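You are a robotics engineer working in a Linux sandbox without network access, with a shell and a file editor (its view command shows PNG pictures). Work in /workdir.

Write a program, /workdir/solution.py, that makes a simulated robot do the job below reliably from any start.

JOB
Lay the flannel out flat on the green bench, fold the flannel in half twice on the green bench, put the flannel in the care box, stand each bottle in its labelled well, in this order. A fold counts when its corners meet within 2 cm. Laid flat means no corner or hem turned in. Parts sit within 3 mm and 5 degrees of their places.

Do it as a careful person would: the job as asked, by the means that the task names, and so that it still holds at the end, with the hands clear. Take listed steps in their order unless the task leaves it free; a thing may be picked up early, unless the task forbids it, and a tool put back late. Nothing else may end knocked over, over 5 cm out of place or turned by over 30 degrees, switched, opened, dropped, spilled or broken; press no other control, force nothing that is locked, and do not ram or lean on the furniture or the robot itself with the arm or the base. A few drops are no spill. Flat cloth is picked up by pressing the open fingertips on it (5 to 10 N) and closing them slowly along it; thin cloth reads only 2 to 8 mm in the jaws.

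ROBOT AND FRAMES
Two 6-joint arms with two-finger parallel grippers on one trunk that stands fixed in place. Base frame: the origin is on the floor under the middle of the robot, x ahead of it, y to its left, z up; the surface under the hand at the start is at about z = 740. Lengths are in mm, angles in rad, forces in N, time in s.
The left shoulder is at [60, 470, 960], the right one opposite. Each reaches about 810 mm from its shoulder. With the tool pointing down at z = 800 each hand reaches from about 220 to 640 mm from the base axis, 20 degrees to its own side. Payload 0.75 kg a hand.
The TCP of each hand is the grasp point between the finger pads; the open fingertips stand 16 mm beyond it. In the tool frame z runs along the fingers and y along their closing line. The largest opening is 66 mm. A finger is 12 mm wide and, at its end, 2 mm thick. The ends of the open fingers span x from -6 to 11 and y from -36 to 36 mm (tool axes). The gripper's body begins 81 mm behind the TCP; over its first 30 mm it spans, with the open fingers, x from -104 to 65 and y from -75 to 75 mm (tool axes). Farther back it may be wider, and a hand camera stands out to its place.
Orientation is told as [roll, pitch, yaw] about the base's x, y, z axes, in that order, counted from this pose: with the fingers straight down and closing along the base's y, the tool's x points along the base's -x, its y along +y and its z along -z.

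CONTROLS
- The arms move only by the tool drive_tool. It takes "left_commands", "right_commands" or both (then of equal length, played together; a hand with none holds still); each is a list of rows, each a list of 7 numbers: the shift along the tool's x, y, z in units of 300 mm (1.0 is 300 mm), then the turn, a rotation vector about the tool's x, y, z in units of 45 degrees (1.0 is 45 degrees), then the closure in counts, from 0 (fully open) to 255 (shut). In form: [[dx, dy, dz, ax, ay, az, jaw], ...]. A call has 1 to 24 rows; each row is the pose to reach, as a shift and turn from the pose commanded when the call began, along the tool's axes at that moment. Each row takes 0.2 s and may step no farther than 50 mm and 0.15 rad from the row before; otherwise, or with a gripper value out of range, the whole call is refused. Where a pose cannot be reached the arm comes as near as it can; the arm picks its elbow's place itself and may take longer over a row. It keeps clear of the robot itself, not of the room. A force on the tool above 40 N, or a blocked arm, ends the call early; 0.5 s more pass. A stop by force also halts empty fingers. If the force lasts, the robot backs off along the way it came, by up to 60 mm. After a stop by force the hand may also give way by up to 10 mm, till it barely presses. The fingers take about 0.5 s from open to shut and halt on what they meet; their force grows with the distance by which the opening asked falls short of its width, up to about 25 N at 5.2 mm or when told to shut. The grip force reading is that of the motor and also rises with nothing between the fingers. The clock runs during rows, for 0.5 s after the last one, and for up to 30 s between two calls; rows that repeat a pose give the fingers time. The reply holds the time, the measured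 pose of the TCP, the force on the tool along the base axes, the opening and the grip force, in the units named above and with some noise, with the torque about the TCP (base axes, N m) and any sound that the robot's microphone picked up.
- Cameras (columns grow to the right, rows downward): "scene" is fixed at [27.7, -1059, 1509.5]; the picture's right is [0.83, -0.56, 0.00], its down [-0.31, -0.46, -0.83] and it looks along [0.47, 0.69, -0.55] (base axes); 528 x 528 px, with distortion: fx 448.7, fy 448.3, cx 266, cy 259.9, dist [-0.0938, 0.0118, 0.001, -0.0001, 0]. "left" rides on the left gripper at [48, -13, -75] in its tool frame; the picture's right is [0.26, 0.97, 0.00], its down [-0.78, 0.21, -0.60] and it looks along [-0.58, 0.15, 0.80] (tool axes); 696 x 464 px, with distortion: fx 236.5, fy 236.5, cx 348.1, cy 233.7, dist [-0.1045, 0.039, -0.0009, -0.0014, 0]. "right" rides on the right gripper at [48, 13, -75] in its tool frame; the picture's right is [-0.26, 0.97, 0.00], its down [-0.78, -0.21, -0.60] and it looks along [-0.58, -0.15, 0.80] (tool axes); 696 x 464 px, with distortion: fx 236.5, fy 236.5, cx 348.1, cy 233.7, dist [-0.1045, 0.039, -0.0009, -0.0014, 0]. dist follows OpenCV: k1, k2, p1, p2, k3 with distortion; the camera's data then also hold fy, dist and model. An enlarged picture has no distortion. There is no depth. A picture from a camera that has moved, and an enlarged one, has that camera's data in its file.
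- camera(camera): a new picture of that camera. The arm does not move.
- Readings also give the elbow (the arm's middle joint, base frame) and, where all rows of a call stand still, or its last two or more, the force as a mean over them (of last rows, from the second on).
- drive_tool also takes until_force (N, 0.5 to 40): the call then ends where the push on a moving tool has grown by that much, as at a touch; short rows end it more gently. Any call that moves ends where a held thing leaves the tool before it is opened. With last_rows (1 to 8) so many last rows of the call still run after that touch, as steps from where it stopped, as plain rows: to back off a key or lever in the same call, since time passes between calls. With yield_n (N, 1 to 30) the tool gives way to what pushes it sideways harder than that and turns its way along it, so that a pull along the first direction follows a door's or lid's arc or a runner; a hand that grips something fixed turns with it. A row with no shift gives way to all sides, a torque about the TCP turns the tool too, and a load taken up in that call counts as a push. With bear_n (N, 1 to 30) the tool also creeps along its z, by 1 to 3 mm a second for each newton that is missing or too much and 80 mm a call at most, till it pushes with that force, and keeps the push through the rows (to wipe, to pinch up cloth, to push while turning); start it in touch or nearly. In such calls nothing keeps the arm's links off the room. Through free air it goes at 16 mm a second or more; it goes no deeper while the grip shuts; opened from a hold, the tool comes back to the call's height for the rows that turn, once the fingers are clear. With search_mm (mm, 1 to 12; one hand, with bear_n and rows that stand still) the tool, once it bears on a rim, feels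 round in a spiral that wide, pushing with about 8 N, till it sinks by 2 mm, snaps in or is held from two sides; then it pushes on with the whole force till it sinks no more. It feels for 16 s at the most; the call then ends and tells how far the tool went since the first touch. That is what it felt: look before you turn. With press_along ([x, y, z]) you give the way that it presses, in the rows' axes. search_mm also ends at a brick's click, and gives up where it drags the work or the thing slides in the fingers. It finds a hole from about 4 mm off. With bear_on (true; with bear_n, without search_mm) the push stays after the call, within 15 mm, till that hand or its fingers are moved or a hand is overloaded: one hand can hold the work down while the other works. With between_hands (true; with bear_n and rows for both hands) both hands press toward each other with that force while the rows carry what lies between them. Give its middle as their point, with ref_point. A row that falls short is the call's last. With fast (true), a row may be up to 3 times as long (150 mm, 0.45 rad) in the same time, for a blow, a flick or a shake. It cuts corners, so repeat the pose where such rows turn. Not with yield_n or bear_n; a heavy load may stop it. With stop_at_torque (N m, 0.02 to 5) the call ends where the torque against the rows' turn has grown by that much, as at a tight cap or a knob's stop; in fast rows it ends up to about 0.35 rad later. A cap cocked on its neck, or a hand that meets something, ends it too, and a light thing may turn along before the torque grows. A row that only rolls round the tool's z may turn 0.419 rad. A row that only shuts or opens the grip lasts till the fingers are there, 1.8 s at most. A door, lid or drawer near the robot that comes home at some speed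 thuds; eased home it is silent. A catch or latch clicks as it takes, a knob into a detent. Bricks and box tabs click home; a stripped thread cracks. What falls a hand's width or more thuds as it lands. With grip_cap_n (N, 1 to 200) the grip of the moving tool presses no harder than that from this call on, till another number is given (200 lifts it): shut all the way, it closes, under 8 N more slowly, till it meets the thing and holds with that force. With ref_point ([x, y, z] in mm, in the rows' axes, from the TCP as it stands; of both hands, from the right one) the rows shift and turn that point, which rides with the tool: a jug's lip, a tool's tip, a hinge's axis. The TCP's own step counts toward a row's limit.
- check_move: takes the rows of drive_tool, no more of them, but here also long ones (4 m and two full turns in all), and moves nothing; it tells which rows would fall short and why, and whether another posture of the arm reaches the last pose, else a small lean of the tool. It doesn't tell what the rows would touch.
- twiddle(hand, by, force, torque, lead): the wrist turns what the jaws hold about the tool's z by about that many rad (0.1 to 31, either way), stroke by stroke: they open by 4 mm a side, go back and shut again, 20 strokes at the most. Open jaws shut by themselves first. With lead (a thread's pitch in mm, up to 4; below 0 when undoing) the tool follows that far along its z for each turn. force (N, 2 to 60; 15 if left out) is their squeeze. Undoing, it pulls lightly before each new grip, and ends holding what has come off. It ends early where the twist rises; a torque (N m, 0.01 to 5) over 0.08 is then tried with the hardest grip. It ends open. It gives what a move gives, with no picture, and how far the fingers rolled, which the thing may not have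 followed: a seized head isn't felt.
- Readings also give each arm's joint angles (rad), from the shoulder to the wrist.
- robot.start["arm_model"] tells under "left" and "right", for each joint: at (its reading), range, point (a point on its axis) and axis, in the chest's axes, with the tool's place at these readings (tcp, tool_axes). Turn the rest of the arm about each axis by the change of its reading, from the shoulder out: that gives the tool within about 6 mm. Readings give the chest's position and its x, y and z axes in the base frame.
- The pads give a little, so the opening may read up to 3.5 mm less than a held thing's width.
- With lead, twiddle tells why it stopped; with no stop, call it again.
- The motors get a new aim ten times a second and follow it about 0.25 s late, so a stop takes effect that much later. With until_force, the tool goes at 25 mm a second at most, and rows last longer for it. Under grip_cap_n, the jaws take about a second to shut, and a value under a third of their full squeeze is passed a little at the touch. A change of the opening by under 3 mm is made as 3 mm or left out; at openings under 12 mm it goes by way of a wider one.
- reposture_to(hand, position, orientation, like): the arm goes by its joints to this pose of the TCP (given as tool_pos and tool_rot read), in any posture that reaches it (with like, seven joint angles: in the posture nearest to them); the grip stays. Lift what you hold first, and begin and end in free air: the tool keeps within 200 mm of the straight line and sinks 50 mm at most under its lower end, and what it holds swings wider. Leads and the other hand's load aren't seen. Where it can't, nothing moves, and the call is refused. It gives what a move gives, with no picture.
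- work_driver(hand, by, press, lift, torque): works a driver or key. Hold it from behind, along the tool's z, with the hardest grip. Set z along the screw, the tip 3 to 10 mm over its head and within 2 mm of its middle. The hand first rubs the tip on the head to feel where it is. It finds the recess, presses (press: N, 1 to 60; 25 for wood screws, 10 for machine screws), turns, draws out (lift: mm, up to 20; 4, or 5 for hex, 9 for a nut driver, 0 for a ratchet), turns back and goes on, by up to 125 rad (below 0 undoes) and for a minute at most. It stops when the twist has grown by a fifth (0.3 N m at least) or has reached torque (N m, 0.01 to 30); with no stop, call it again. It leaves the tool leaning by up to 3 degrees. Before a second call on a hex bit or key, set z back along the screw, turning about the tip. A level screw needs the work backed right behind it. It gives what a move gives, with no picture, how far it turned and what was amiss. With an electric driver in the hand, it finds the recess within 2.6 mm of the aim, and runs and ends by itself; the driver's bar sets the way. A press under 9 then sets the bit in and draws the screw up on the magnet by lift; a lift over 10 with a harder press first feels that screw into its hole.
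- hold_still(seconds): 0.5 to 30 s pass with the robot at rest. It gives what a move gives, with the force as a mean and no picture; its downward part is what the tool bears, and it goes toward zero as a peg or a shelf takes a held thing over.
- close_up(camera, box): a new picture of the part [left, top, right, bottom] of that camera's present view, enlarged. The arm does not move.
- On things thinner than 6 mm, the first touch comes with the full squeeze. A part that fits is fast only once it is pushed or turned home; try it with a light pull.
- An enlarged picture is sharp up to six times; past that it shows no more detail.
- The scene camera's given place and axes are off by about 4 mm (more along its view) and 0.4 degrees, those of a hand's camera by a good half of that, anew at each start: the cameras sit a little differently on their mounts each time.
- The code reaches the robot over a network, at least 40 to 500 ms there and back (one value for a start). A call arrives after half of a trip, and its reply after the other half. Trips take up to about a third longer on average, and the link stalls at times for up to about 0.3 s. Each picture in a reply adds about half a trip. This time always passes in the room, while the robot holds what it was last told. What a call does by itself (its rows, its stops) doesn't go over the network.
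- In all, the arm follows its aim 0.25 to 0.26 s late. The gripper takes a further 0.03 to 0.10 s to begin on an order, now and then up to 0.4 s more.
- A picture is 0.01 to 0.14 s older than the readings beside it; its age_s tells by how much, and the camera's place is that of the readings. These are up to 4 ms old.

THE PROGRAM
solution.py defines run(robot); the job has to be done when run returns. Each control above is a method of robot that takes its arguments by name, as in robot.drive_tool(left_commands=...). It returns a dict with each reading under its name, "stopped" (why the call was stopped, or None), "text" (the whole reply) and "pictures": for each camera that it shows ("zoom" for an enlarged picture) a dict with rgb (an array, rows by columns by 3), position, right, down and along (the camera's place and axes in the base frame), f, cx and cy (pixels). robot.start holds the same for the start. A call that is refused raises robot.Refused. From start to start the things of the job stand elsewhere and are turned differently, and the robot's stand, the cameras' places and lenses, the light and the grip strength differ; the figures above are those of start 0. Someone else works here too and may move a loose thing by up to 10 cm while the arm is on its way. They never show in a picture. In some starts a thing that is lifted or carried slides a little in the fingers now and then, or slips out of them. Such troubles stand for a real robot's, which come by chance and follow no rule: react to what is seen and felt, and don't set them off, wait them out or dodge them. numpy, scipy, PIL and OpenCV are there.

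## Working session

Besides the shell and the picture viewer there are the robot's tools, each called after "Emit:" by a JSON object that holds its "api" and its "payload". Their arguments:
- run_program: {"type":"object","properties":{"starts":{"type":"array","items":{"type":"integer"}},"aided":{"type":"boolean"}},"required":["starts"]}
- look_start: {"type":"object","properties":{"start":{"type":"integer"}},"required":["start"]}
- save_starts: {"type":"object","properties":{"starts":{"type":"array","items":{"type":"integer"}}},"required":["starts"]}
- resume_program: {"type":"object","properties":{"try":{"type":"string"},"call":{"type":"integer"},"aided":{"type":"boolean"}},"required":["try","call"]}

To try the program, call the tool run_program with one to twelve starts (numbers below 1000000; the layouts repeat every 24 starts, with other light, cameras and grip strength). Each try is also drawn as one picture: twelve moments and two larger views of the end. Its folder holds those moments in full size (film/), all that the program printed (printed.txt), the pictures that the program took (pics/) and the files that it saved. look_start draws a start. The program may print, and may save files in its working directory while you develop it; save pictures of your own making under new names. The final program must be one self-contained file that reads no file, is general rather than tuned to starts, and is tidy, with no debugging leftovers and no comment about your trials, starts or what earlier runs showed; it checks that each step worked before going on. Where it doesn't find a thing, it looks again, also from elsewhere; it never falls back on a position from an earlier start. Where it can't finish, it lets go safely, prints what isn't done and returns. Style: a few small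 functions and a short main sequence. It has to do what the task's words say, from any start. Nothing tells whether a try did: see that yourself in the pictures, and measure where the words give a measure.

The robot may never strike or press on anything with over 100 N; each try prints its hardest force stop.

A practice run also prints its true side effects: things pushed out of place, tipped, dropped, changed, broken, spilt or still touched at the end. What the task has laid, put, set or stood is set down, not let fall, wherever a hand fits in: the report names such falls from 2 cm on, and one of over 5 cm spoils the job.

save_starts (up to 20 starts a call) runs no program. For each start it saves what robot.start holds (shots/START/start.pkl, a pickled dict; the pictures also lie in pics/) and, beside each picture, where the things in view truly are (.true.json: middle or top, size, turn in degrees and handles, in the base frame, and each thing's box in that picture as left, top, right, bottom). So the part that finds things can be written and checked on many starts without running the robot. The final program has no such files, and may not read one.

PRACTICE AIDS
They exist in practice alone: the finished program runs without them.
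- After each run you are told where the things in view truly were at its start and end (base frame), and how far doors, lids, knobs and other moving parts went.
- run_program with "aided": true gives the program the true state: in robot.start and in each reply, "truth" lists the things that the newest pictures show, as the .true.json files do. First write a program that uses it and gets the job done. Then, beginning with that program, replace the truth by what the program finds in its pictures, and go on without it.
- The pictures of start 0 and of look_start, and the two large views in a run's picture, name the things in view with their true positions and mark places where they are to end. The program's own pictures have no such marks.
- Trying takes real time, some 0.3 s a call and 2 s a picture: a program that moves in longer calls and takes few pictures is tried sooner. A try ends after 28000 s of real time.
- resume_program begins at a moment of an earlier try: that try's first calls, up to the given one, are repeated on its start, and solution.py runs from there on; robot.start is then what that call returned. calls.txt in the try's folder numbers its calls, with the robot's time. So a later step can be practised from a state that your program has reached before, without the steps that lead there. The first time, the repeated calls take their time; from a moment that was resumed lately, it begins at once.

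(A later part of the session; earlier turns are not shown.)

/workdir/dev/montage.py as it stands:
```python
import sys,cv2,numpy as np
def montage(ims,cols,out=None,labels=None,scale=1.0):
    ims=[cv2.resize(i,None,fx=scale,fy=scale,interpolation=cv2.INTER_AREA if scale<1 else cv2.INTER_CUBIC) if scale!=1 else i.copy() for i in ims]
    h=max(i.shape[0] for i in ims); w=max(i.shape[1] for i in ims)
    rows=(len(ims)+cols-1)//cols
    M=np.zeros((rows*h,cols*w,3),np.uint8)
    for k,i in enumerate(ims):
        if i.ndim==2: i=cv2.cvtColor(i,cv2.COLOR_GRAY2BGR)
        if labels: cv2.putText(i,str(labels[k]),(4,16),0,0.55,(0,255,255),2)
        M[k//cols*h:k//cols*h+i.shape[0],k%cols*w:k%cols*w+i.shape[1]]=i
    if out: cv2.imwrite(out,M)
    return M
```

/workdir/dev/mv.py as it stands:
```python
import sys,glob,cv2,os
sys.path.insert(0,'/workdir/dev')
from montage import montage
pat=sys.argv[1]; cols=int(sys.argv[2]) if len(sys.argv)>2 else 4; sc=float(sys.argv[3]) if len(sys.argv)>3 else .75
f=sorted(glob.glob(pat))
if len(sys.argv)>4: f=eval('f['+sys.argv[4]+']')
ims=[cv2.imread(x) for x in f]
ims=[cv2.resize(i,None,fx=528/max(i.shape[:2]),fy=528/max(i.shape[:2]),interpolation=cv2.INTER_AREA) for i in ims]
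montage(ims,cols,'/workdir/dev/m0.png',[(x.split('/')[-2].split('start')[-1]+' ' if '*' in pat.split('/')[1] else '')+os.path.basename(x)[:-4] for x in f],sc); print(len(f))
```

```bash
cd /workdir; sed -n 338,420p src/core.py; cat src/cloth.py
```

```text
    def opening(self, hand):
        return self.reading[hand + "_finger_gap"]

    def bear(self, shifts, force, **options):
        """Plays these rows with the hands pressing down."""
        down = unit(sum(-UP @ self.read(hand)[1] for hand in shifts))
        return self.drive(shifts, may_stop=True, bear_n=force, press_along=down.tolist(), **options)

    def picture(self, camera, box=None):
        if box is None:
            picture = self.robot.camera(camera=camera)["pictures"][camera]
        else:
            picture = self.robot.close_up(camera=camera, box=[int(b) for b in box])["pictures"]["zoom"]
        view = View(picture, self.gain[camera])
        view.camera, self.gain[camera] = camera, view.gain
        if camera in HANDS:
            view.tool = self.read(camera)
            view.lines = joint_lines(camera, *view.tool)
        return view

    def look(self, camera, box=None):
        return placed(self.picture(camera, box), self.error[camera])

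    def enlarged(self, point, radius):
        """The scene camera's picture of a ball, without corrections."""
        half = np.clip(radius * self.scene.focal[0] / norm(point - self.scene.position), 44, 260)
        middle = np.clip(self.scene.project(point), half, np.array(self.scene.rgb.shape[1::-1]) - 1 - half)
        return self.picture("scene", [*(middle - half), *(middle + half)])

    def look_at(self, point, radius):
        return placed(self.enlarged(point, radius), self.error["scene"])


def placed(view, error):
    """The view with its camera where it truly is; a hand's error ends with that of its camera's mount."""
    if view.camera == "scene":
        return view.moved(turn(error[:3]), view.position + error[3:6])
    tcp, axes = view.tool
    true_tcp, true_axes = true_pose(view.lines, tcp, axes, error)
    return view.moved(true_axes @ turn(error[15:18]) @ axes.T,
                      true_tcp + true_axes @ ((view.position - tcp) @ axes + error[12:15]))


# ---------------------------------------------------------------- the bench, the box and the calibration

def on_box(box, points):
    """Base-frame places of points given on the box, whose place is (x, y, yaw)."""
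    return at_height(box, 0) + points @ turn(UP * box[2]).T


def off_box(box, points):
    """How far these points lie outside the box's outline."""
    local = ((points - at_height(box, 0)) @ turn(UP * box[2]))[..., :2]
    return np.maximum(local - BOX_CORNERS[0, :2], BOX_CORNERS[2, :2] - local).max(-1)


def borders(bench, box, eye):
    """Points along the borders of the green as seen from eye, the way to the green, and which are the box's."""
    points, normals, of_box = [], [], []
    signs = np.array([[1, 1], [1, -1], [-1, -1], [-1, 1]])
    for corners, boxed in ((np.c_[bench + signs * BENCH_HALF, [TOP] * 4], False), (on_box(box, BOX_CORNERS), True)):
        for a, b in zip(corners, np.roll(corners, -1, 0)):
            normal = unit(np.cross(b - a, UP))
            line = a + np.outer(np.linspace(0.05, 0.95, 16 if boxed else 36), b - a)
            points.append(line + UP * BOX_HEIGHT * (boxed and (eye - a) @ normal < 0))
            normals += [normal] * len(line)
            of_box += [boxed] * len(line)
    return np.vstack(points), np.array(normals), np.array(of_box)


def find_borders(view, points, normals, of_box, window):
    """Looks across each expected border for the step into green: its pixel, its normal, whether it shows."""
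    pixels = view.project(points)
    along = unit(view.project(points + np.cross(normals, UP)) - pixels)
    across = np.c_[along[:, 1], -along[:, 0]]
    across *= np.sign(((view.project(points + normals) - pixels) * across).sum(1))[:, None]
    steps = np.arange(-window - 3, window + 3.1, 0.5)
    rgb = view.colours(pixels[:, None] + across[:, None] * steps[:, None])
    greenness = np.maximum(rgb[..., 1] - np.maximum(rgb[..., 0], rgb[..., 2]), -12)
    slope = greenness[:, 7:-5] - greenness[:, 5:-7]
    other = np.where(of_box[:, None], is_blue(rgb), is_warm(rgb))
    likely = is_green(rgb)[:, 11:-1] & (other[:, 1:-11] | other[:, 3:-9])
    slope_at = slope * cv2.dilate(likely.astype(np.uint8), np.ones((1, 7)))


# ---------------------------------------------------------------- seeing the flannel

class Sheet:
    """The flannel's shape on the bench, or in the box, as several views show it together."""
    CELL = 1.5

    def __init__(self, rig, views, earlier=None, height=1, boxed=False):
        self.views, self.points = views, grid(rig.bench, BENCH_HALF - 3, self.CELL, height)
        self.room = off_box(rig.box, self.points)
        pictures = [view.from_above(self.points) for view in views]
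        green = np.any([is_green(rgb) for rgb in pictures], 0)
        shown = np.any([is_orange(rgb, view.gain) for rgb, view in zip(pictures, views)], 0)
        orange = (shown if earlier is None else shown | earlier.mask) & ~green & (self.room < 30 if boxed else self.room > 14)
        orange = cv2.morphologyEx(orange.astype(np.uint8), cv2.MORPH_CLOSE, np.ones((3, 3)))
        orange = cv2.morphologyEx(orange, cv2.MORPH_OPEN, np.ones((3, 3)))
        contours = cv2.findContours(orange, cv2.RETR_EXTERNAL, cv2.CHAIN_APPROX_NONE)[0]
        contour = max(contours, key=cv2.contourArea, default=np.zeros((1, 1, 2), int))
        filled = cv2.drawContours(np.zeros_like(orange), [contour], 0, 1, -1)
        self.mask, self.body = filled > 0, self.points[cv2.morphologyEx(filled, cv2.MORPH_OPEN, np.ones((11, 11))) > 0]
        if len(self.body) * self.CELL ** 2 < 2500:
            raise Trouble("the flannel is not to be seen")
        self.area = self.mask.sum() * self.CELL ** 2
        self.inside = self.points[self.mask]
        self.raised = self.points[shown & ~self.mask]  # what stands above the bench shows beside its own place
        self.middle = self.inside.mean(0)
        cells = contour[:, 0, 1], contour[:, 0, 0]
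        self.outline = self.points[cells]
        self.clear = cv2.dilate(green.astype(np.uint8), np.ones((9, 9)))[cells] > 0

    def angles(self, cells):
        """The inner angle at each point of the outline, between the points so many cells to either side."""
        before, after = (np.roll(self.outline, k, 0) - self.outline for k in (cells, -cells))
        return np.arctan2(np.cross(after, before)[:, 2], (before * after).sum(1)) % math.tau

    def bulk(self, point):
        """How much the cloth near a point stands up from the bench (0 to 1)."""
        return (norm(self.raised - point) < 40).sum() * self.CELL ** 2 / (math.pi * 40 ** 2)

    def tips(self):
        """Points that stand out: for each its place, the way out and how much it looks like a corner (0 to 1)."""
        angles = np.array([self.angles(cells) for cells in (10, 20, 32)])
        sharp = angles[1]
        peaks = (sharp < 2.5) & np.all([sharp <= np.roll(sharp, k) for k in range(-14, 15)], 0)
        outward = unit(2 * self.outline - np.roll(self.outline, 20, 0) - np.roll(self.outline, -20, 0))
        square = np.exp(-(((angles - 1.64) / 0.33) ** 2).mean(0)) * self.clear
        return [(self.outline[k], outward[k], square[k] * (0.5 + 0.5 * math.exp(-self.bulk(self.outline[k]) / 0.08)))
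                for k in np.flatnonzero(peaks & self.clear)]

    def same_tip(self, point, outward):
        """The tip that another look showed at about this place."""
        near = self.outline[norm(self.outline - point) < 45]
        if len(near) == 0:
            raise Trouble("the flannel is no longer where it was")
        return near[(near @ outward).argmax()]

    def grip_near(self, point, yaw, gap, margin):
        """The place nearest to a point at which both open fingertips stand on the cloth, clear of the box."""
        depth = cv2.distanceTransform(self.mask.astype(np.uint8), cv2.DIST_L2, 5) * self.CELL
        places = self.inside[norm(self.inside - point) < 90]
        ends = [a * toward(yaw) + b * toward(yaw + math.pi / 2) for a in (-5, 5) for b in (-gap / 2, 0, gap / 2)]
        cells = np.round((places[:, None] + ends - self.points[0, 0])[..., :2] / self.CELL).astype(int)
        cells = np.clip(cells, 0, np.array(depth.shape) - 1)
        short = np.maximum(margin - depth[cells[..., 0], cells[..., 1]], 0).sum(1)
        cramped = np.maximum(32 - self.room[cells[..., 0], cells[..., 1]], 0).max(1)
        return places[(norm(places - point) + 4 * short + 3 * cramped).argmin()]

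    def corners(self):
        """Where the four straight sides of the outline meet: near right, far right, far left, near left."""
        corners = np.c_[cv2.boxPoints(cv2.minAreaRect(self.body[:, :2].astype(np.float32))), [TOP] * 4]
        corners = np.array(sorted(corners, key=lambda corner: bearing(corner - self.middle)))
        for window in (25, 12, 8):
            lines = []
            for a, b in zip(corners, np.roll(corners, -1, 0)):
                along = (self.outline - a) @ unit(b - a) / norm(b - a)
                off = (self.outline - a) @ np.cross(UP, unit(b - a))
                side = self.outline[(along > 0.08) & (along < 0.92) & (np.abs(off) < window)]
                side = side if len(side) >= 10 else np.array([a, b])
                lines.append(cv2.fitLine(side[:, :2].astype(np.float32), cv2.DIST_HUBER, 0, 0.01, 0.01).ravel())
            corners = np.array([at_height(p[2:] + p[:2] * np.linalg.lstsq(np.c_[p[:2], -q[:2]], q[2:] - p[2:])[0][0], 0)
                                for p, q in zip(lines[-1:] + lines, lines)])
        return corners

    def missing(self, corners):
        """How far each of these corners lies from the cloth."""
        return norm(self.outline[:, None] - corners).min(0)


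def sides(corners):
    return norm(np.roll(corners, -1, 0) - corners)


def lane(rig, half=CLOTH / 2):
    """The y along which the flannel, reaching so far to either side, is worked: between the arms and clear of the box."""
    return max(0.0, on_box(rig.box, BOX_CORNERS)[:, 1].max() + 40 + max(half, CLOTH / 2))


def near_edge(rig):
    return rig.bench[0] - BENCH_HALF[0]


def watching(hand, point):
    """A pose well above the bench from which the hand's camera sees around this point."""
    way = (point - SHOULDER[hand]) * [1, 1, 0]
    reach = np.clip(norm(way) - 290, 240, 330)
    tilt = np.clip(math.atan2(norm(way) - reach, 330) - 0.25, -0.1, 0.65)
    return at_height(SHOULDER[hand] + reach * unit(way), 330), facing(bearing(way), tilt)


def views_of(rig, point, hands=HANDS):
    """Pictures of a place by the scene camera and by these empty hands."""
    rise(rig, hands)
    for hand in hands:
        rig.unwind(hand)
        rig.gap[hand] = OPEN
    rig.move({hand: [watching(hand, point)] for hand in hands})
    return [rig.look(hand) for hand in hands] + [rig.look_at(point, 330)]


def survey(rig, point):
    """The flannel, looked for at this place first and then all over the bench."""
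    for place in (point, at_height(rig.bench + [-150, 300], 0), at_height(rig.bench - [150, 200], 0)):
        views = views_of(rig, place)
        try:
            sheet = Sheet(rig, views)
        except Trouble:
            continue
        return sheet if norm(sheet.middle - place) < 130 else Sheet(rig, views_of(rig, sheet.middle))
    raise Trouble("the flannel is not to be seen")


# ---------------------------------------------------------------- handling the flannel

def rise(rig, hands, height=130):
    low = {hand: rig.pose(hand) for hand in hands if rig.tip(hand)[2] < TOP + height - 20}
    if low:
        rig.move({hand: [leaned(hand, tip + (TOP + height - tip[2]) * unit(UP - 0.5 * axes[:, 2]), axes)]
                  for hand, (tip, axes) in low.items()})


def holds(rig, hand):
    return rig.gap[hand] == 0 and 0.6 < rig.opening(hand) < 15


def pinch(rig, poses, gap, follow=STILL):
    """Presses the open fingertips on the cloth and closes them along it, the hands following one finger."""
    stand(rig, poses, gap)
    gaps = [gap] * 10 + [*np.linspace(gap, 0, 12)] + [0.0] * 2
    if rig.bear({hand: [(follow * (gap - g) / 2, STILL, g) for g in gaps] for hand in poses}, 6):
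        rig.drive({hand: [(STILL, STILL, 0.0)] * 3 for hand in poses}, may_stop=True)
    return all(holds(rig, hand) for hand in poses)


def release(rig, hands, gap=30.0):
    rig.drive({hand: [(STILL, STILL, g) for g in np.linspace(4, gap, 5)] for hand in hands}, may_stop=True)


def let_go(rig, hands):
    release(rig, hands)
    rise(rig, hands)


def iron(rig, ways):
    """Presses the shut fingertips on the cloth and opens them, the hands following the finger that goes this way."""
    gaps = [0.0] * 10 + [*np.linspace(4, 60, 14)]
    lines = {hand: level(rig.pose(hand)[1][:, 1]) for hand in ways}
    rig.bear({hand: [(lines[hand] * (lines[hand] @ way) * gap / 2, STILL, gap) for gap in gaps]
              for hand, way in ways.items()}, 4)
    if min(rig.opening(hand) for hand in ways) < 25:
        release(rig, ways)
    rise(rig, ways)


def take(rig, sheet, hand, point, outward, inset, axes):
    """Pinches the cloth by one of its tips, or this far off it, after a close look."""
    for gap, margin in ((38, 4), (52, 7)):
        rig.gap[hand] = OPEN
        rig.move({hand: [(at_height(point + inset - 25 * outward, 0) + 120 * unit(UP - axes[:, 2]), axes)]})
        sheet = Sheet(rig, [rig.look(hand)], sheet)
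        point = sheet.same_tip(point, outward)
        yaw = bearing(np.cross(axes[:, 1], UP))
        place = sheet.grip_near(point + inset, yaw, gap, margin)
        axes = min((facing(yaw, tilt_of(axes) + more) for more in np.arange(0, 0.3, 0.03)),
                   key=lambda option: overreach(hand, place, option))
        if pinch(rig, {hand: (place, axes)}, gap, 0.8 * axes[:, 1] * (unit(place - point) @ axes[:, 1])):
            return
        let_go(rig, [hand])
    raise Trouble("the fingers do not get hold of the flannel")


def pinch_poses(hand, point, yaw):
    """Ways to stand both fingertips on the bench at a point, each with how poor it is; yaw is the one wished for."""
    options = []
    for twist in (0, 0.4, -0.4, 0.8, -0.8, 1.2, -1.2, 1.57, -1.57):
        tilts = [tilt for tilt in np.arange(0, 0.85, 0.05) if reaches(hand, at_height(point, -5), facing(yaw + twist, tilt))]
        if abs(yaw + twist - bearing(point - SHOULDER[hand])) < 2.0:
            for tilt in {*tilts[:1], *[tilt for tilt in tilts if tilt > 0.44][:1]}:
                pose = point, facing(yaw + twist, tilt)
                options.append((14 * abs(twist) + 15 * tilt + 100 * max(tilt - 0.6, 0), balls(hand, *pose), pose[1]))
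    return options


def grips(hand, point, outward, yaw, inset=STILL):
    """The like for pinching a tip, each with what take() needs."""
    return [(cost, cover, (point, outward, inset, axes))
            for cost, cover, axes in pinch_poses(hand, point + inset - 25 * outward, yaw)]


def best_grips(lefts, rights):
    """The least poor of these ways for both hands, and how poor it is."""
    best = np.inf, None
    for a in sorted(lefts, key=lambda way: way[0]):
        for b in rights:
            if a[0] + b[0] < best[0] and (room := room_between(a[1], b[1])) > 20:
                best = min(best, (a[0] + b[0] + 2 * max(45 - room, 0), {"left": a[2], "right": b[2]}),
                           key=lambda option: option[0])
    return best


def choose_pair(sheet, laid):
    """Two tips, most likely neighbouring corners and not the two that were just laid, with the way to take each."""
    best, tips = (-2.0, None), sheet.tips()
    for left in tips:
        for right in tips:
            apart, yaw = norm(left[0] - right[0]), bearing(np.cross(left[0] - right[0], UP))
            if 170 < apart < (350 if sheet.area > 55000 else 450) and abs(yaw) < 1.9:
                cost, pair = best_grips(grips("left", *left[:2], yaw), grips("right", *right[:2], yaw))
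                score = 1.5 * (left[2] + right[2]) - abs(apart - CLOTH) / 90 - (cost + 10 * abs(yaw)) / 70
                score -= 1.5 * (len(laid) > 0 and norm(laid - [left[0], right[0]]).max() < 60)
                best = max(best, (score, pair), key=lambda option: option[0])
    return best[1]


def hem_pair(sheet, far, inset):
    """The ways to take the near or the far hem, this far from its corners."""
    corners = sheet.corners()[[2, 1] if far else [3, 0]]
    along, ways = unit(corners[0] - corners[1]), []
    for hand, corner in zip(HANDS, corners):
        outward, shift = unit(corner - sheet.middle), -SIDE[hand] * inset * along
        tip = sheet.same_tip(corner, outward)
        ways.append(grips(hand, tip, outward, bearing(np.cross(along, UP)), shift + corner - tip if inset else STILL))
    return best_grips(*ways)[1]


def trail(rig, hand):
    """Lets the flannel hang from one hand and draws it out on the bench toward the other arm."""
    end = vec(max(410, near_edge(rig) + 140), -SIDE[hand] * 45, 0)
    way = SIDE[hand] * LEFT * (1 if hand == "left" else 0.4)
    tip = rig.tip(hand)
    track = [at_height((tip + end + 200 * way) / 2, max(tip[2] - TOP, 200)), at_height(end + 420 * way, 410)]
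    rig.move({hand: [reaching(hand, point) for point in track]}, 32, ease=5)
    track = [at_height(end + along * way, height) for along, height in ((370, 360), (190, 180), (0, 18))]
    rig.move({hand: [reaching(hand, point) for point in track]}, 32, ease=5)
    iron(rig, {hand: STILL})


def take_one(rig, sheet, hands, merit):
    """Takes the tip of the greatest merit with one of these hands and returns that hand."""
    options = [(merit(*tip) - cost + 30 * (hand == "left"), hand, grip) for tip in sheet.tips() for hand in hands
               for cost, _, grip in grips(hand, *tip[:2], bearing(tip[0] - SHOULDER[hand]))]
    if not options:
        raise Trouble("the flannel is out of reach")
    _, hand, grip = max(options, key=lambda option: option[0])
    take(rig, sheet, hand, *grip)
    return hand


def fetch(rig, sheet, stuck):
    """With one hand, draws the flannel to where both reach it or, if it is there, trails it out by its likeliest corner."""
    shift = vec(max(400, near_edge(rig) + 120), 110, sheet.middle[2]) - sheet.middle
    if stuck or norm(shift) < 60 or sheet.area > 45000:
        return trail(rig, take_one(rig, sheet, HANDS, lambda tip, _, square: 30 * square + 0.3 * norm(tip - sheet.middle)))
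    hand = take_one(rig, sheet, HANDS, lambda tip, *_: (tip - sheet.middle) @ unit(shift))
    start = rig.tip(hand)
    end = start + shift + 20 * unit(shift)
    rig.move({hand: [reaching(hand, at_height(*place)) for place in ((start, 26), (end, 26), (end, 18))]}, 20, ease=5)
    iron(rig, {hand: 0.6 * unit(shift)})


def draw_near(rig, sheet):
    """Slides the flannel under the right hand's fingertips till that hand reaches its far corner; returns its shape."""
    corner = sheet.outline[(sheet.outline @ vec(1, -0.7, 0)).argmax()]
    excess = norm((corner - SHOULDER["right"])[:2]) - 620
    if excess < 25:
        return sheet
    stand(rig, {"right": reaching("right", sheet.grip_near(corner + vec(-1.3 * excess - 40, 25, 0), 0, 10, 15))}, 0.0)
    rig.bear({"right": [(-1.3 * excess * share * AHEAD, STILL, 0.0) for share in [0] * 9 + [*np.linspace(0, 1, 15)]]}, 4)
    return survey(rig, sheet.middle)


def span(rig):
    return norm(rig.tip("left") - rig.tip("right"))


def holding(middle, half, twists, lean=0.3):
    """Poses with the hands to either side of middle, each twisted as it took the cloth, and room between them."""
    yaw = bearing(np.cross(half, UP))
    while True:
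        poses = {hand: leaned(hand, middle + SIDE[hand] * half,
                              turn(-SIDE[hand] * lean * toward(yaw)) @ facing(yaw + twists[hand])) for hand in HANDS}
        lean += 0.1
        if room_between(*(balls(hand, *poses[hand]) for hand in HANDS)) > 30 or lean > 0.9:
            return poses


def squared(poses):
    """The like poses in which each hand's two fingertips are level, if the arms have room for them."""
    level_poses = {}
    for hand, (tip, axes) in poses.items():
        options = pinch_poses(hand, tip, bearing(np.cross(axes[:, 1], UP)))
        level_poses[hand] = tip, min(options, key=lambda option: option[0])[2] if options else axes
    return level_poses if room_between(*(balls(hand, *level_poses[hand]) for hand in HANDS)) > 15 else poses


def carry(rig, stations, step=30.0):
    rig.move({hand: [poses[hand] for poses in stations] for hand in HANDS}, step, ease=5)


def stretch(rig, poses):
    """Moves the hands apart till the cloth between them holds them back."""
    for step in range(18):
        before = span(rig)
        rig.move({hand: [(rig.tip(hand) + SIDE[hand] * 7 * LEFT, poses[hand][1])] for hand in HANDS})
        if step > 1 and span(rig) - before < 10.5:
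            break


def lay(rig, sheet, turn_over):
    """Lifts the flannel between the hands, pulls it taut and draws it out on the bench; returns where they let go."""
    left, right = rig.tip("left"), rig.tip("right")
    middle, half = (left + right) / 2, (left - right) * [0.5, 0.5, 0]
    ahead = level(np.cross(half, UP))
    twists = {hand: turn_between(facing(bearing(ahead)), facing(bearing(-rig.pose(hand)[1][:, 0])))[2] for hand in HANDS}
    high, width = vec(470, lane(rig), TOP + 335), norm(half) - 13
    carry(rig, [holding(at_height(middle, 60), half, twists, 0.1),
                holding(at_height((middle + high) / 2, 240), width * level(level(half) + LEFT), twists),
                holding(high, width * LEFT, twists)])
    stretch(rig, holding(high, width * LEFT, twists))
    half, near = (span(rig) / 2 - 2) * LEFT, max(NEAR, near_edge(rig) + 25)
    outward = span(rig) > CLOTH or ((middle - sheet.middle) @ ahead > 0) != turn_over
    start, end = (230, 605) if outward else (near + 375, near)

    def station(share, height, lean=0.3):
        return holding(vec(start + share * (end - start), lane(rig, half[1] + 5), TOP + height), half, twists, lean)

    carry(rig, [station(0, 320)], 25)
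    carry(rig, [station(0.2, 275), station(0.62, 125, 0.2), station(0.88, 50, 0.1), squared(station(1, 20, 0))], 28)
    laid = np.array([rig.tip(hand) for hand in HANDS])
    if turn_over:
        let_go(rig, HANDS)
    else:
        iron(rig, {hand: 0.6 * SIDE[hand] * LEFT for hand in HANDS})
    return laid


def put_down(rig):
    """After a mishap: brings whatever the hands still hold down to the bench and lets go."""
    for _ in range(3):
        holders = [hand for hand in HANDS if holds(rig, hand)]
        try:
            if len(holders) == 1 and rig.tip(holders[0])[2] > TOP + 100:
                rig.grip({*HANDS} - {*holders}, OPEN)
                park(rig, {*HANDS} - {*holders})
                trail(rig, holders[0])
            elif holders:
                shift = AHEAD * (near_edge(rig) + 170 - rig.tip(holders[0])[0]) * (rig.tip(holders[0])[2] > TOP + 100)
                rig.move({hand: [leaned(hand, tip, rig.pose(hand)[1])
                                 for tip in (rig.tip(hand) + shift, at_height(rig.tip(hand) + shift, 25))]
                          for hand in holders}, 30)
            return let_go(rig, HANDS)
        except Trouble:
            continue


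def stand(rig, poses, gap, height=13):
    """Brings the fingertips to just above these points of the bench."""
    rig.gap.update({hand: gap for hand in poses})
    low = {hand: (at_height(point, height + 11 * math.sin(tilt_of(axes))) - 2 * level(point - SHOULDER[hand]), axes)
           for hand, (point, axes) in poses.items()}  # pressing spreads an arm a little
    rig.move({hand: [(tip + 60 * UP, axes), (tip + 8 * UP, axes)] for hand, (tip, axes) in low.items()})
    rig.settle(low, 2.0, 0.015)


def sweep(rig, corner, way):
    """Pins the cloth with one fingertip while the other, held a little higher, strokes a corner outward."""
    options = [(cost + 100 * abs(axes[:, 0] @ way), hand, axes) for hand in HANDS for side in (-1, 1)
               for cost, _, axes in pinch_poses(hand, corner - 30 * way, bearing(side * np.cross(UP, way)))]
    if options:
        _, hand, axes = min(options, key=lambda option: option[0])
        heel = 8 * math.sin(tilt_of(axes)) * level(axes[:, 2])
        stand(rig, {hand: (corner - 64 * way + heel, turn(0.05 * np.cross(way, UP)) @ axes)}, 0.0)
        gaps = [0.0] * 9 + [*np.linspace(4, OPEN, 13)] + [OPEN] * 2
        rig.bear({hand: [(way * gap / 2, STILL, gap) for gap in gaps]}, 4)
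        rise(rig, [hand])
        rig.move({hand: [watching(hand, corner)]})


def flaws(sheet):
    """The numbers of the corners that are turned in or stand up."""
    corners = sheet.corners()
    bulks = np.array([sheet.bulk(point) for point in corners])
    return {*np.flatnonzero((sheet.missing(corners) > 12.5) | (bulks > 0.12))}


def is_spread(sheet, leeway):
    """Whether the flannel has its full length and width."""
    return (np.sort(sides(sheet.corners())) > vec(293, 293, 312, 312) - leeway).all() and sheet.area > 92500 - 350 * leeway


def shake_out(rig, sheet, pair, turn_over=False):
    """Lays the flannel by this pair of grips and returns where the hands let go."""
    for hand in HANDS:
        take(rig, sheet, hand, *pair[hand])
    return lay(rig, sheet, turn_over)


def smooth(rig, sheet, bad):
    """Strokes these corners outward."""
    corners = sheet.corners()
    for k in bad:
        sweep(rig, corners[k], unit(unit(corners[k] - corners[[k - 1, k - 3]]).sum(0)))


def turn_out(rig, sheet, pair, far):
    """Turns the flannel over by the near or the far hem, strokes out the other hem's corners and lays it by those."""
    laid = shake_out(rig, sheet, pair, turn_over=True)
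    sheet = survey(rig, vec(450, lane(rig), TOP))
    if sheet.area < 68000:
        return laid
    if bad := flaws(sheet) & HEMS[far]:
        smooth(rig, sheet, bad)
        sheet = survey(rig, sheet.middle)
    pair = hem_pair(sheet, far, 0)
    return shake_out(rig, sheet, pair) if pair else laid


def lay_again(rig, sheet, holds_far, thorough):
    """Lays a nearly flat flannel anew by its better or less tried hem, if need be by way of its other face."""
    bad = flaws(sheet)
    far = min(HEMS, key=lambda far: len(bad & HEMS[far]) + 0.6 * holds_far[-2:].count(far) + 0.1 * (holds_far[-1:] == [far]))
    sheet = draw_near(rig, sheet) if far else sheet
    if thorough and bad and (pair := hem_pair(sheet, far, 40)):
        return turn_out(rig, sheet, pair, far)
    if pair := hem_pair(sheet, far, 0) or hem_pair(sheet, not far, 0) or choose_pair(sheet, []):
        return shake_out(rig, sheet, pair)
    raise Trouble("the flannel is out of reach")


def flatten(rig):
    """Shakes the flannel out and smooths it till it lies flat, and returns its shape."""
    place, areas, laid, holds_far, relays, swept = vec(450, lane(rig) + 120, TOP), [], [], [], 0, False
    for _ in range(ROUNDS):
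        sheet = survey(rig, place)
        place, bad = vec(450, lane(rig), TOP), flaws(sheet)
        if is_spread(sheet, 10 + min(relays, 5)) and not bad:
            return sheet
        swept = bad and not swept and is_spread(sheet, 16)
        areas.append(sheet.area)
        stuck = len(areas) > 3 and max(areas[-3:]) < 1.05 * areas[-4]
        try:
            if swept:
                smooth(rig, sheet, bad)
                continue
            if sheet.area > 80000 and sheet.missing(sheet.corners()).max() < 45:
                areas, relays = [], relays + 1
                laid = lay_again(rig, sheet, holds_far, relays % 3 == 0)
            else:
                sheet = draw_near(rig, sheet) if sheet.area > 58000 and holds_far[-1:] == [False] else sheet
                if stuck or not (pair := choose_pair(sheet, laid)):
                    areas, laid, holds_far = [], [], []
                    fetch(rig, sheet, stuck)
                    continue
                laid = shake_out(rig, sheet, pair)
            holds_far.append(laid[0, 0] > 450)
        except Trouble:
            put_down(rig)
    raise Trouble("the flannel does not come to lie flat")
```

```bash
cd /workdir; cat src/bottles.py; cat b.sh x.sh r.sh s.sh l.sh; cat runs/088_start31/log.txt | cut -c1-220 | tail -60
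```

```text
# ---------------------------------------------------------------- seeing the bottles and the box

def greenness(rgb):
    return np.clip((rgb[..., 1] - np.maximum(rgb[..., 0], rgb[..., 2])) / (rgb[..., 1] + 15) / 0.15, 0, 1)


def likeness(view, name, feet, way=UP, sunk=False):
    """How much the picture looks like this bottle (0 to 1) with its foot at each of a grid of places."""
    radius, height, redness = BOTTLES[name]
    sight = view.position - feet
    near = radius * unit(sight - (sight @ way)[..., None] * way)
    body, label, cap = (view.from_above(feet + offset) for offset in (
        0.9 * near + (height - 24) * way if sunk else near + 12 * way, near + 48 * way, 0.6 * near + (height - 5) * way))
    tests = ((np.abs(np.log((body[..., 0] + 1) / (body[..., 1] + 1) / redness)) < 0.23) & (body[..., 1] > 2.1 * body[..., 2]),
             (label.min(-1) > 0.62 * label.max(-1)) & (label[..., 0] > np.maximum(0.88 * label[..., 1], 70)),
             (cap.max(-1) > 1) & (cap.max(-1) < 75) & ~is_green(cap))
    return np.prod([cv2.blur(test.astype(np.float32), (4, 4)) for test in tests], 0)


def fit_bottle(view, name, guess, whole=True):
    """The place near a guess at which the outline of the bottle, or of its lower part, stands out best from the green."""
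    radius, height, _ = BOTTLES[name]
    yaw = bearing(view.position - guess)
    rim = [(toward(yaw + a), radius - 1, 0.5) for a in np.linspace(-1.2, 1.2, 13)]
    rim += [(toward(yaw + side * 1.45), radius, z) for side in (-1, 1) for z in np.linspace(4, height - 30 if whole else 22, 9)]
    rim += [(-toward(yaw + a), 11, height) for a in np.linspace(-1, 1, 7) if whole]
    outer, inner = (np.array([(r + step) * way + z * UP for way, r, z in rim]) for step in (1.5, -1.5))
    for half, step in ((16, 2), (3, 0.25)):
        places = grid(guess, half, step).reshape(-1, 1, 3)
        contrast = (greenness(view.from_above(places + outer)) - greenness(view.from_above(places + inner))).mean(1)
        guess = places[contrast > contrast.max() - 0.02, 0].mean(0)
    return guess, contrast.max()


def find_bottles(rig, names):
    """Where these bottles stand on the bench; one that is seen nowhere is left out."""
    places = grid(rig.bench, BENCH_HALF - 10, 3)
    scores = dict.fromkeys(names, 0.0)
    for look, (x, y) in enumerate(((100, -300), (100, -30), (-100, -400), (100, 250), (-150, 0), (200, -450))):
        point = at_height(rig.bench + [x, y], 0)
        for view in views_of(rig, point, ["right" if point[1] < 100 else "left"]):
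            scores = {name: scores[name] + likeness(view, name, places) * (off_box(rig.box, places) > 5) for name in names}
        if look and all(score.max() > 0.9 for score in scores.values()):
            break
    return {name: places[np.unravel_index(score.argmax(), score.shape)]
            for name, score in scores.items() if score.max() > 0.5}


def find_box(rig):
    """Looks where the box stands now."""
    views = views_of(rig, on_box(rig.box, STILL), ["right"])
    for guess in (rig.box, rough_box(views[0], rig.bench)):
        box, rest = fit_borders(views, lambda view, box: (view, [part[-64:] for part in borders(rig.bench, box, view.position)]),
                                guess, vec(40, 40, 0.2), (20, 12, 6, 4, 3))
        if rest < 1.2:
            rig.box = box
            return views
    raise Trouble("the care box is not to be seen")


def find_well(view, box, name):
    """The middle of the mouth of the well that fits this bottle, and how clearly it shows (0 to 1)."""
    radius = BOTTLES[name][0] + 0.8
    points = on_box(box, grid(vec(0, WELLS), (108, 36), 0.5, STRIP - TOP))
    red = view.from_above(points)[..., 0]
    light = np.clip(red / np.percentile(red, 75) - 0.5, 0, 0.5) * 2
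    off = norm(grid(STILL, 24, 0.5)[..., :2]) - radius
    ring = np.sign(off) * (np.abs(off) < 2.5)
    fit = cv2.filter2D(light, -1, ring / np.where(ring > 0, (ring > 0).sum(), (ring < 0).sum()))[40:-40, 40:-40]
    return points[40:-40, 40:-40][fit > fit.max() - 0.01].mean(0), fit.max()


def seated(rig):
    """The places of the bottles that stand in the wells."""
    views = [*find_box(rig), rig.look_at(on_box(rig.box, vec(0, WELLS, 50)), 130)]
    places = on_box(rig.box, grid(vec(0, WELLS), (90, 6), 1.5, 4 - TOP))
    scores = {name: sum(likeness(view, name, places, sunk=True) for view in views) for name in BOTTLES}
    return {name: places[np.unravel_index(score.argmax(), score.shape)] for name, score in scores.items() if score.max() > 0.5}


# ---------------------------------------------------------------- handling the bottles

def around(point, others, tilts):
    """The best axes for the right hand to hold a bottle at this point, clear of other bottles."""
    options = []
    for spin in (0, 0.3, -0.3, 0.6, -0.6, 0.9, -0.9):
        for tilt in tilts:
            axes = facing(bearing(point - SHOULDER["right"]) + spin, tilt)
            tip = point + TIP * axes[:, 2]
            middles, radii = balls("right", tip, axes)
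            cover = np.vstack([tip + FINGER_BALLS[:, :3] @ axes.T, middles[2:]]), np.r_[FINGER_BALLS[:, 3], radii[2:]]
            room = min([room_between(cover, (other + np.outer([20, 50, 84], UP), 18)) for other in others], default=99)
            options.append((100 * tilt + 15 * abs(spin) + 4 * max(10 - room, 0) + 20 * overreach("right", tip, axes), axes))
    return min(options, key=lambda option: option[0])[1]


def pick(rig, name, foot, others):
    """Grips a bottle below its shoulder and notes where its foot is from the fingertips, in the tool's axes."""
    radius, height, _ = BOTTLES[name]
    axes = around(at_height(foot, height - 36), others, np.arange(0, 1.2, 0.04))
    rig.gap["right"] = OPEN
    for back in (110, 70):
        rig.move({"right": [(at_height(foot, height - 36) + back * (UP - 1.2 * axes[:, 2] * [1, 1, 0]), axes)]})
        foot, contrast = fit_bottle(rig.look("right"), name, foot)
        if contrast < 0.45:
            raise Trouble(f"the {name} bottle is no longer where it was")
    tip = at_height(foot, height - 36) + TIP * axes[:, 2]
    rig.settle({"right": (tip + 62 * UP - 10 * axes[:, 2], axes)}, 2.5)
    rig.move({"right": [(tip - 10 * axes[:, 2], axes)]}, 25)
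    rig.settle({"right": (tip, axes)})
    rig.drive({"right": [(STILL, STILL, gap) for gap in (54, 46, 40, 34, 28, 20, 0, 0)]}, may_stop=True)
    if abs(rig.opening("right") - 2 * radius + 1.5) > 4:
        raise Trouble(f"the fingers have missed the {name} bottle")
    seen, contrast = fit_bottle(rig.look("right"), name, foot, whole=False)
    tip, rig.gripped = rig.pose("right")
    rig.held = ((seen if contrast > 0.5 and norm(seen - foot) < 5 else foot) - tip) @ rig.gripped


def held_foot(rig):
    tip, axes = rig.pose("right")
    return tip + axes @ rig.held


def upright(rig, point, others):
    """The right hand's axes for standing the held bottle at this point."""
    axes = rig.gripped
    best = around(at_height(point, 60), others, [tilt_of(axes)])
    return turn(UP * (bearing(np.cross(best[:, 1], UP)) - bearing(np.cross(axes[:, 1], UP)))) @ axes


def with_foot(rig, point, height, axes):
    """The pose that has the held bottle's foot at this height above a point."""
    return at_height(point, height) - axes @ rig.held, axes


def bring(rig, point, height, axes, others):
    """Carries the held bottle to above this point, over whatever is in the way."""
    start, now = held_foot(rig), rig.pose("right")[1]
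    track = np.linspace(start, point, 20)
    over = max(height, 48 if off_box(rig.box, track).min() < 35 else 18)
    over = 120 if any(norm((track - other)[:, :2]).min() < 65 for other in others) else over
    rig.move({"right": [with_foot(rig, start, over, now), with_foot(rig, point, over, axes)]}, 35, ease=3)
    rig.settle({"right": with_foot(rig, point, height, axes)}, 2.5)
    if rig.opening("right") < 20:
        raise Trouble("the bottle has slipped from the fingers")


def lower(rig, point, floor, axes):
    """Lets the held bottle down on a point by small steps till it bears on something; returns how far it is above the floor."""
    height = held_foot(rig)[2] - TOP
    for _ in range(30):
        rig.move({"right": [with_foot(rig, point if height > STRIP - 6 else held_foot(rig), height - 2.5, axes)]})
        before, height = height, held_foot(rig)[2] - TOP
        if height < floor + 0.5 or before - height < 1.2 and rig.reading["right_ft_force"][2] > 10:
            break
    return height - floor


def leave(rig):
    """Opens the right hand and lifts it off a standing bottle."""
    width = rig.opening("right")
    rig.drive({"right": [(STILL, STILL, min(width + more, OPEN)) for more in (5, 12, 22)]}, may_stop=True)
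    tip, axes = rig.pose("right")
    rig.move({"right": [(tip + 70 * UP - 10 * axes[:, 2], axes), leaned("right", tip + 120 * UP - 30 * axes[:, 2], axes)]}, 30)


def free_spot(rig, others):
    """A place beyond the box, away from the flannel's lane, that the right hand reaches well."""
    spots = grid(vec(rig.box[0] + 235, -480), (60, 130), 10).reshape(-1, 3)
    cost = norm(spots - at_height(SHOULDER["right"], 0)) + 0.3 * np.abs(spots[:, 1] + 450)
    cost += 1000 * (np.abs(spots[:, :2] - rig.bench) > BENCH_HALF - 35).any(1)
    return spots[(cost + sum(20 * np.maximum(85 - norm(spots - other), 0) for other in others)).argmin()]


def set_aside(rig, others):
    """Stands the held bottle on a free part of the bench."""
    spot = free_spot(rig, others)
    axes = upright(rig, spot, others)
    bring(rig, spot, 10, axes, others)
    lower(rig, spot, 0, axes)
    leave(rig)


def stand_in_well(rig, name, well, others):
    """Looks at the held bottle's well from close by and lets the bottle down into it."""
    axes = upright(rig, well, others)
    beside = 54 * level(axes[:, 1]) - 110 * math.sin(tilt_of(axes)) * level(axes[:, 2])
    for off in (0, 1.5, -1.5):
        bring(rig, well + beside, 48, axes, others)
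        well, clearness = find_well(rig.look("right"), rig.box, name)
        if clearness < 0.38:
            raise Trouble(f"the well for the {name} bottle is not to be seen")
        aim = well + off * np.cross(UP, level(axes[:, 1]))
        rig.move({"right": [with_foot(rig, aim, 46, axes)]})
        rig.settle({"right": with_foot(rig, aim, 36, axes)}, 1.0)
        if lower(rig, aim, 4, axes) < 11:
            return leave(rig)
    raise Trouble(f"the {name} bottle does not go into its well")


def move_bottle(rig, feet, names, others, into_well):
    """Takes the nearest of the named bottles and stands it aside or, if it is near enough, in its well."""
    name = min(names, key=lambda name: norm(feet[name] - SHOULDER["right"]))
    others = [*others, *(foot for other, foot in feet.items() if other != name)]
    try:
        if into_well and norm((feet[name] - SHOULDER["right"])[:2]) < 622:
            well = find_well(views_of(rig, on_box(rig.box, vec(-60, WELLS, 0)), ["right"])[0], rig.box, name)[0]
            pick(rig, name, feet[name], others)
            stand_in_well(rig, name, well, others)
        else:
            pick(rig, name, feet[name], others)
            set_aside(rig, others)
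    except Trouble:
        if rig.gap["right"] == 0 and rig.opening("right") > 20 and rig.held is not None:
            set_aside(rig, others)
        else:
            leave(rig)
    rig.held = None


def clear_lane(rig):
    """Stands the bottles aside that are where the flannel and the hands have to go."""
    for _ in range(6):
        feet = find_bottles(rig, BOTTLES)
        names = [name for name, foot in feet.items() if foot[1] > lane(rig) - 310 or foot[0] < rig.box[0] + 145]
        if not names:
            return
        move_bottle(rig, feet, names, [], False)


def place_bottles(rig):
    """Stands each bottle in its well."""
    for _ in range(10):
        wells = seated(rig)
        if len(wells) == len(BOTTLES):
            return
        feet = find_bottles(rig, [name for name in BOTTLES if name not in wells])
        if not feet:
            break
        move_bottle(rig, feet, feet, wells.values(), True)
    raise Trouble("not every bottle is seen standing in its well")
#!/bin/bash
cd /workdir; cat src/core.py $(for f in "${@:1:$#-1}"; do echo src/$f.py; done) src/dbg.py dev/${@: -1}.py > solution.py; python3 -m py_compile solution.py
#!/bin/bash
# ./x.sh gN first-batch-number
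cd /workdir; (cat dev/gl.py dev/$1.py; python3 dev/cal.py ${2:-067}) > dev/x.py; ./b.sh $(cat dev/parts) x
#!/bin/bash
# show newest run's log and make its montage
cd /workdir; d=$(ls -d runs/* | tail -1); date +%T; echo $d; grep -v -E 'CAL=|fit ' $d/log.txt | cut -c1-${3:-230}; python3 dev/mv.py "$d/v*.jpg" ${1:-4} ${2:-0.7}
#!/bin/bash
# one line per start of a batch
cd /workdir; date +%T
for d in $(ls -dv runs/$1_*); do echo "${d#*start}: $(grep -E 'survey area|\] (lay|drawn|mend|trail|fetch|FLAT|TROUBLE|REPOST|put_down)' $d/log.txt | sed -E 's/.*open 0?([0-9.]+) .*/\1/; s/.*lay flip/F/; s/.*\] lay/L/; s/.*mend.*/m/; s/.*drawn.*/d/; s/.*trail.*/t/; s/.*fetch.*/f/; s/.*FLAT/FLAT/; s/.*TROUBLE.*/!/; s/.*REPOST.*/R/; s/.*put_down.*/p/' | tr '\n' ' ')"; done
#!/bin/bash
# logs of a batch: ./l.sh 044 'pattern' width
cd /workdir; date +%T; for d in $(ls -dv runs/$1_*); do echo "== $d"; grep -E "${2:-.}" $d/log.txt | grep -v CAL= | cut -c1-${3:-220}; done
[7 t=339 r=32] clamp right 2.2
[14 t=353 r=60] WRIST left [0.414, 0.585, 0.0, 2.168, 1.983, 0.794, -0.941] [405.6, 175.7, 791.8]
[15 t=357 r=69] WRIST left [0.403, 0.623, 0.0, 2.178, 2.023, 0.822, -1.019] [403.2, 180.7, 779.0]
[15 t=357 r=69] clamp left 2.2
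[16 t=358 r=75] WRIST left [0.499, 0.609, 0.0, 2.293, 2.447, 0.794, -1.672] [395.4, 183.8, 770.6]
[19 t=362 r=84] end_taken [[459, 208, 743], [453, -81, 743], [456, -87, 741], [447, 207, 742]] open 0.48 top 783.0 [7, 12, 288, 289, 294, 295]
[19 t=362 r=84] gaps [2.2, 35.5]
[31 t=386 r=139] fold2 [[434, 67, 746], [441, 78, 743], [443, 72, 741], [441, 85, 747]] open 0.26 top 761.0 [7, 8, 11, 13, 14, 19]
[31 t=386 r=139] gaps [25.9, 65.5]
[35 t=390 r=142] neat 0 [-2.3  8.7  4.3 -4. ] [5.1 8.6 5.  5.2] [7, 8, 11, 13, 14, 19]
[42 t=407 r=174] turned [[337, 225, 747], [333, 214, 743], [330, 220, 741], [334, 209, 748]] open 0.27 top 760.0 [7, 7, 10, 12, 14, 16]
[42 t=407 r=174] gaps [65.9, 65.5]
[45 t=409 r=177] box [ 412.6 -240.1] 0.001 [418.0, -244.0, 744.0]
[48 t=414 r=181] neat 0 [-0.  -1.5 -0.9  6.8] [5.2 5.1 5.  9.6] [7, 7, 10, 12, 14, 16]
[56 t=436 r=212] scooped [[338, 224, 748], [334, 213, 743], [330, 219, 741], [335, 207, 749]] open 0.26 top 765.0 [7, 9, 12, 13, 15, 17]
[57 t=440 r=223] clamp right 7.4
[58 t=440 r=224] clamped [[338, 224, 748], [334, 213, 743], [330, 219, 741], [335, 207, 749]] open 0.26 top 773.0 [7, 9, 12, 13, 15, 17]
[62 t=452 r=261] arrived [[350, -168, 751], [346, -176, 747], [344, -172, 745], [344, -193, 749]] open 0.24 top 798.0 [5, 9, 10, 17, 21, 26]
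[65 t=457 r=274] boxed [[350, -168, 751], [347, -176, 747], [344, -172, 745], [344, -192, 750]] open 0.26 top 772.0 [5, 9, 9, 17, 21, 25]
[65 t=457 r=274] gaps [65.9, 27.8]
[68 t=460 r=279] neat 6 [-1.6 -2.2  6.2 13.3] [10.4  9.1 10.2 11.3] [5, 9, 9, 17, 21, 25]
[74 t=477 r=319] pinch True 44 [('r', [413.0, -251.0], 3.0, 'd', 68)]
[75 t=479 r=326] trail right
[88 t=506 r=373] survey area 21688 sides [133. 207. 117. 226.] miss [13. 32.  7. 43.] bulk [0.13, 0.05, 0.38, 0.0] [[365, 11, 742], [453, -94, 741], [398, -100, 741], [396, 18, 744]] open 0.24 top 799.0
[88 t=506 r=373] pair [([395.0, 102.0], 'no', 'end', 0.0, 'c3'), ([481.0, -116.0], 'no', 'end', 0.45, 'c1')]
[93 t=519 r=387] pinch True 38 [('l', [401.0, 78.0], 4.1, 'd', 57)]
[98 t=530 r=407] pinch True 38 [('r', [469.0, -81.0], 1.9, 'd', 14)]
[98 t=530 r=407] lay
[99 t=535 r=420] stretch from 118
[109 t=545 r=448] stretched to 243 [1.9, 1.9] [6.7, -6.2, -1.6] [12.0, 12.4, 2.1]
[119 t=567 r=491] survey area 46595 sides [273. 320. 181. 149.] miss [ 4. 15. 12.  3.] bulk [0.01, 0.04, 0.08, 0.07] [[490, 131, 741], [574, -95, 741], [388, 9, 742], [559, 120, 749]] open 0.5 top 772.0
[119 t=567 r=491] pair [([629.0, 186.0], 'no', 'end', 0.5, 'c3'), ([386.0, 13.0], 'true', 'end', 0.35, 'c2')]
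[128 t=584 r=505] pinch True 38 [('l', [608.0, 169.0], 2.2, 'd', 64)]
[137 t=600 r=531] pinch True 38 [('r', [412.0, 21.0], 1.9, 'd', 18)]
[137 t=600 r=531] lay
[138 t=604 r=541] stretch from 201
[146 t=612 r=554] stretched to 306 [2.2, 1.9] [13.9, -8.1, 4.1] [6.7, 6.5, -0.8]
[151 t=630 r=588] TROUBLE the flannel does not come to lie flat
```

```bash
cd /workdir; ls runs/088_start31/ | head -50; python3 dev/mv.py "runs/088_start31/v0[3-6]*.jpg" 4 0.8; cat dev/gl.py; cat dev/parts; grep -h -E "fold2|turned|clamp right|boxed" runs/08[2-7]*/log.txt | sed -E 's/\[\[.*\]\]//' | cut -c1-120 | tail -60
```

```text
calls.txt
film
film.png
k035_neat.pkl
k048_neat.pkl
k068_neat.pkl
k088_survey.pkl
k119_survey.pkl
log.txt
pics
printed.txt
solution.py
v019_end_taken.jpg
v031_fold2.jpg
v035_neat.jpg
v042_turned.jpg
v048_neat.jpg
v056_scooped.jpg
v058_clamped.jpg
v062_arrived.jpg
v065_boxed.jpg
v068_neat.jpg
v088_survey.jpg
v119_survey.jpg
9
def hview(rig,h,p,name):
    "close oblique look by a hand, cropped round p"
    t,a=reaching(h,at_height(p,0),0,.35); rig.gap[h]=OPEN
    rig.move({h:[(at_height(p,0)+95*unit(UP-a[:,2])-25*level(p-SHOULDER[h]),a)]}); v=rig.look(h); u=v.project(p).astype(int)
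    x,y=np.clip(u[0]-90,0,516),np.clip(u[1]-90,0,284); dump(v.rgb[y:y+180,x:x+180],name); say(name,told())
def best_axes(h,p,yaw):
    return min([o for y in (yaw,yaw+math.pi,yaw-math.pi) for o in pinch_poses(h,p,y)],key=lambda o:o[0])[2]
cloth bottles fold
[221 t=345 r=559] clamp right 2.3
[246 t=395 r=660] fold2  open 0.26 top 769.0 [4, 4, 6, 17, 18, 19]
[258 t=416 r=692] turned  open 0.27 top 766.0 [3, 5, 5, 16, 18, 18]
[273 t=445 r=734] clamp right 3.5
[279 t=461 r=774] boxed  open 0.29 top 771.0 [14, 15, 28, 41, 42, 56]
[193 t=303 r=564] clamp right 1.9
[216 t=352 r=662] fold2  open 0.32 top 775.0 [7, 30, 31, 204, 217, 220]
[228 t=372 r=693] turned  open 0.33 top 769.0 [5, 30, 31, 204, 216, 219]
[203 t=335 r=531] clamp right 2.2
[299 t=586 r=925] clamp right 2.0
[322 t=644 r=1030] fold2  open 0.31 top 785.0 [7, 34, 35, 198, 220, 224]
[334 t=670 r=1069] turned  open 0.31 top 782.0 [9, 32, 35, 201, 220, 222]
[251 t=404 r=645] clamp right 2.1
[273 t=448 r=741] fold2  open 0.26 top 760.0 [7, 8, 12, 15, 16, 16]
[287 t=472 r=784] turned  open 0.27 top 760.0 [7, 8, 12, 14, 15, 16]
[302 t=503 r=832] clamp right 6.5
[308 t=520 r=891] boxed  open 0.26 top 770.0 [4, 12, 12, 14, 15, 16]
[273 t=512 r=899] clamp right 2.3
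[337 t=660 r=936] clamp right 2.3
[224 t=375 r=592] clamp right 1.9
[202 t=328 r=505] clamp right 2.1
[202 t=323 r=529] clamp right 2.0
[224 t=370 r=645] fold2  open 0.25 top 772.0 [1, 17, 18, 83, 84, 95]
[237 t=393 r=695] turned  open 0.26 top 773.0 [2, 16, 18, 86, 88, 100]
[256 t=429 r=750] clamp right 3.5
[262 t=448 r=811] boxed  open 0.24 top 784.0 [4, 6, 7, 8, 10, 13]
[230 t=336 r=496] clamp right 2.1
[8 t=339 r=61] clamp right 2.2
[8 t=324 r=38] clamp right 2.0
[7 t=335 r=28] clamp right 2.2
[39 t=385 r=139] fold2  open 0.26 top 764.0 [4, 5, 7, 7, 9, 13]
[7 t=318 r=23] clamp right 2.2
[38 t=366 r=129] fold2  open 0.27 top 760.0 [2, 6, 7, 13, 17, 18]
[306 t=507 r=879] clamp right 2.4
[328 t=546 r=972] fold2  open 0.27 top 772.0 [3, 10, 13, 21, 25, 26]
[357 t=672 r=1093] clamp right 2.2
[381 t=718 r=1170] fold2  open 0.36 top 774.0 [46, 62, 92, 167, 194, 203]
[216 t=401 r=547] clamp right 2.0
[240 t=453 r=678] fold2  open 0.26 top 758.0 [5, 5, 5, 7, 9, 9]
[254 t=474 r=757] clamp right 2.2
[277 t=518 r=886] fold2  open 0.27 top 758.0 [7, 13, 14, 17, 17, 18]
[348 t=671 r=897] clamp right 2.0
[271 t=429 r=656] clamp right 2.0
[296 t=475 r=751] fold2  open 0.27 top 764.0 [10, 15, 16, 18, 23, 27]
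[405 t=701 r=1085] clamp right 2.0
[428 t=744 r=1163] fold2  open 0.39 top 786.0 [61, 76, 119, 213, 237, 241]
[303 t=500 r=773] clamp right 2.2
[327 t=544 r=875] fold2  open 0.26 top 762.0 [5, 5, 9, 11, 11, 11]
```

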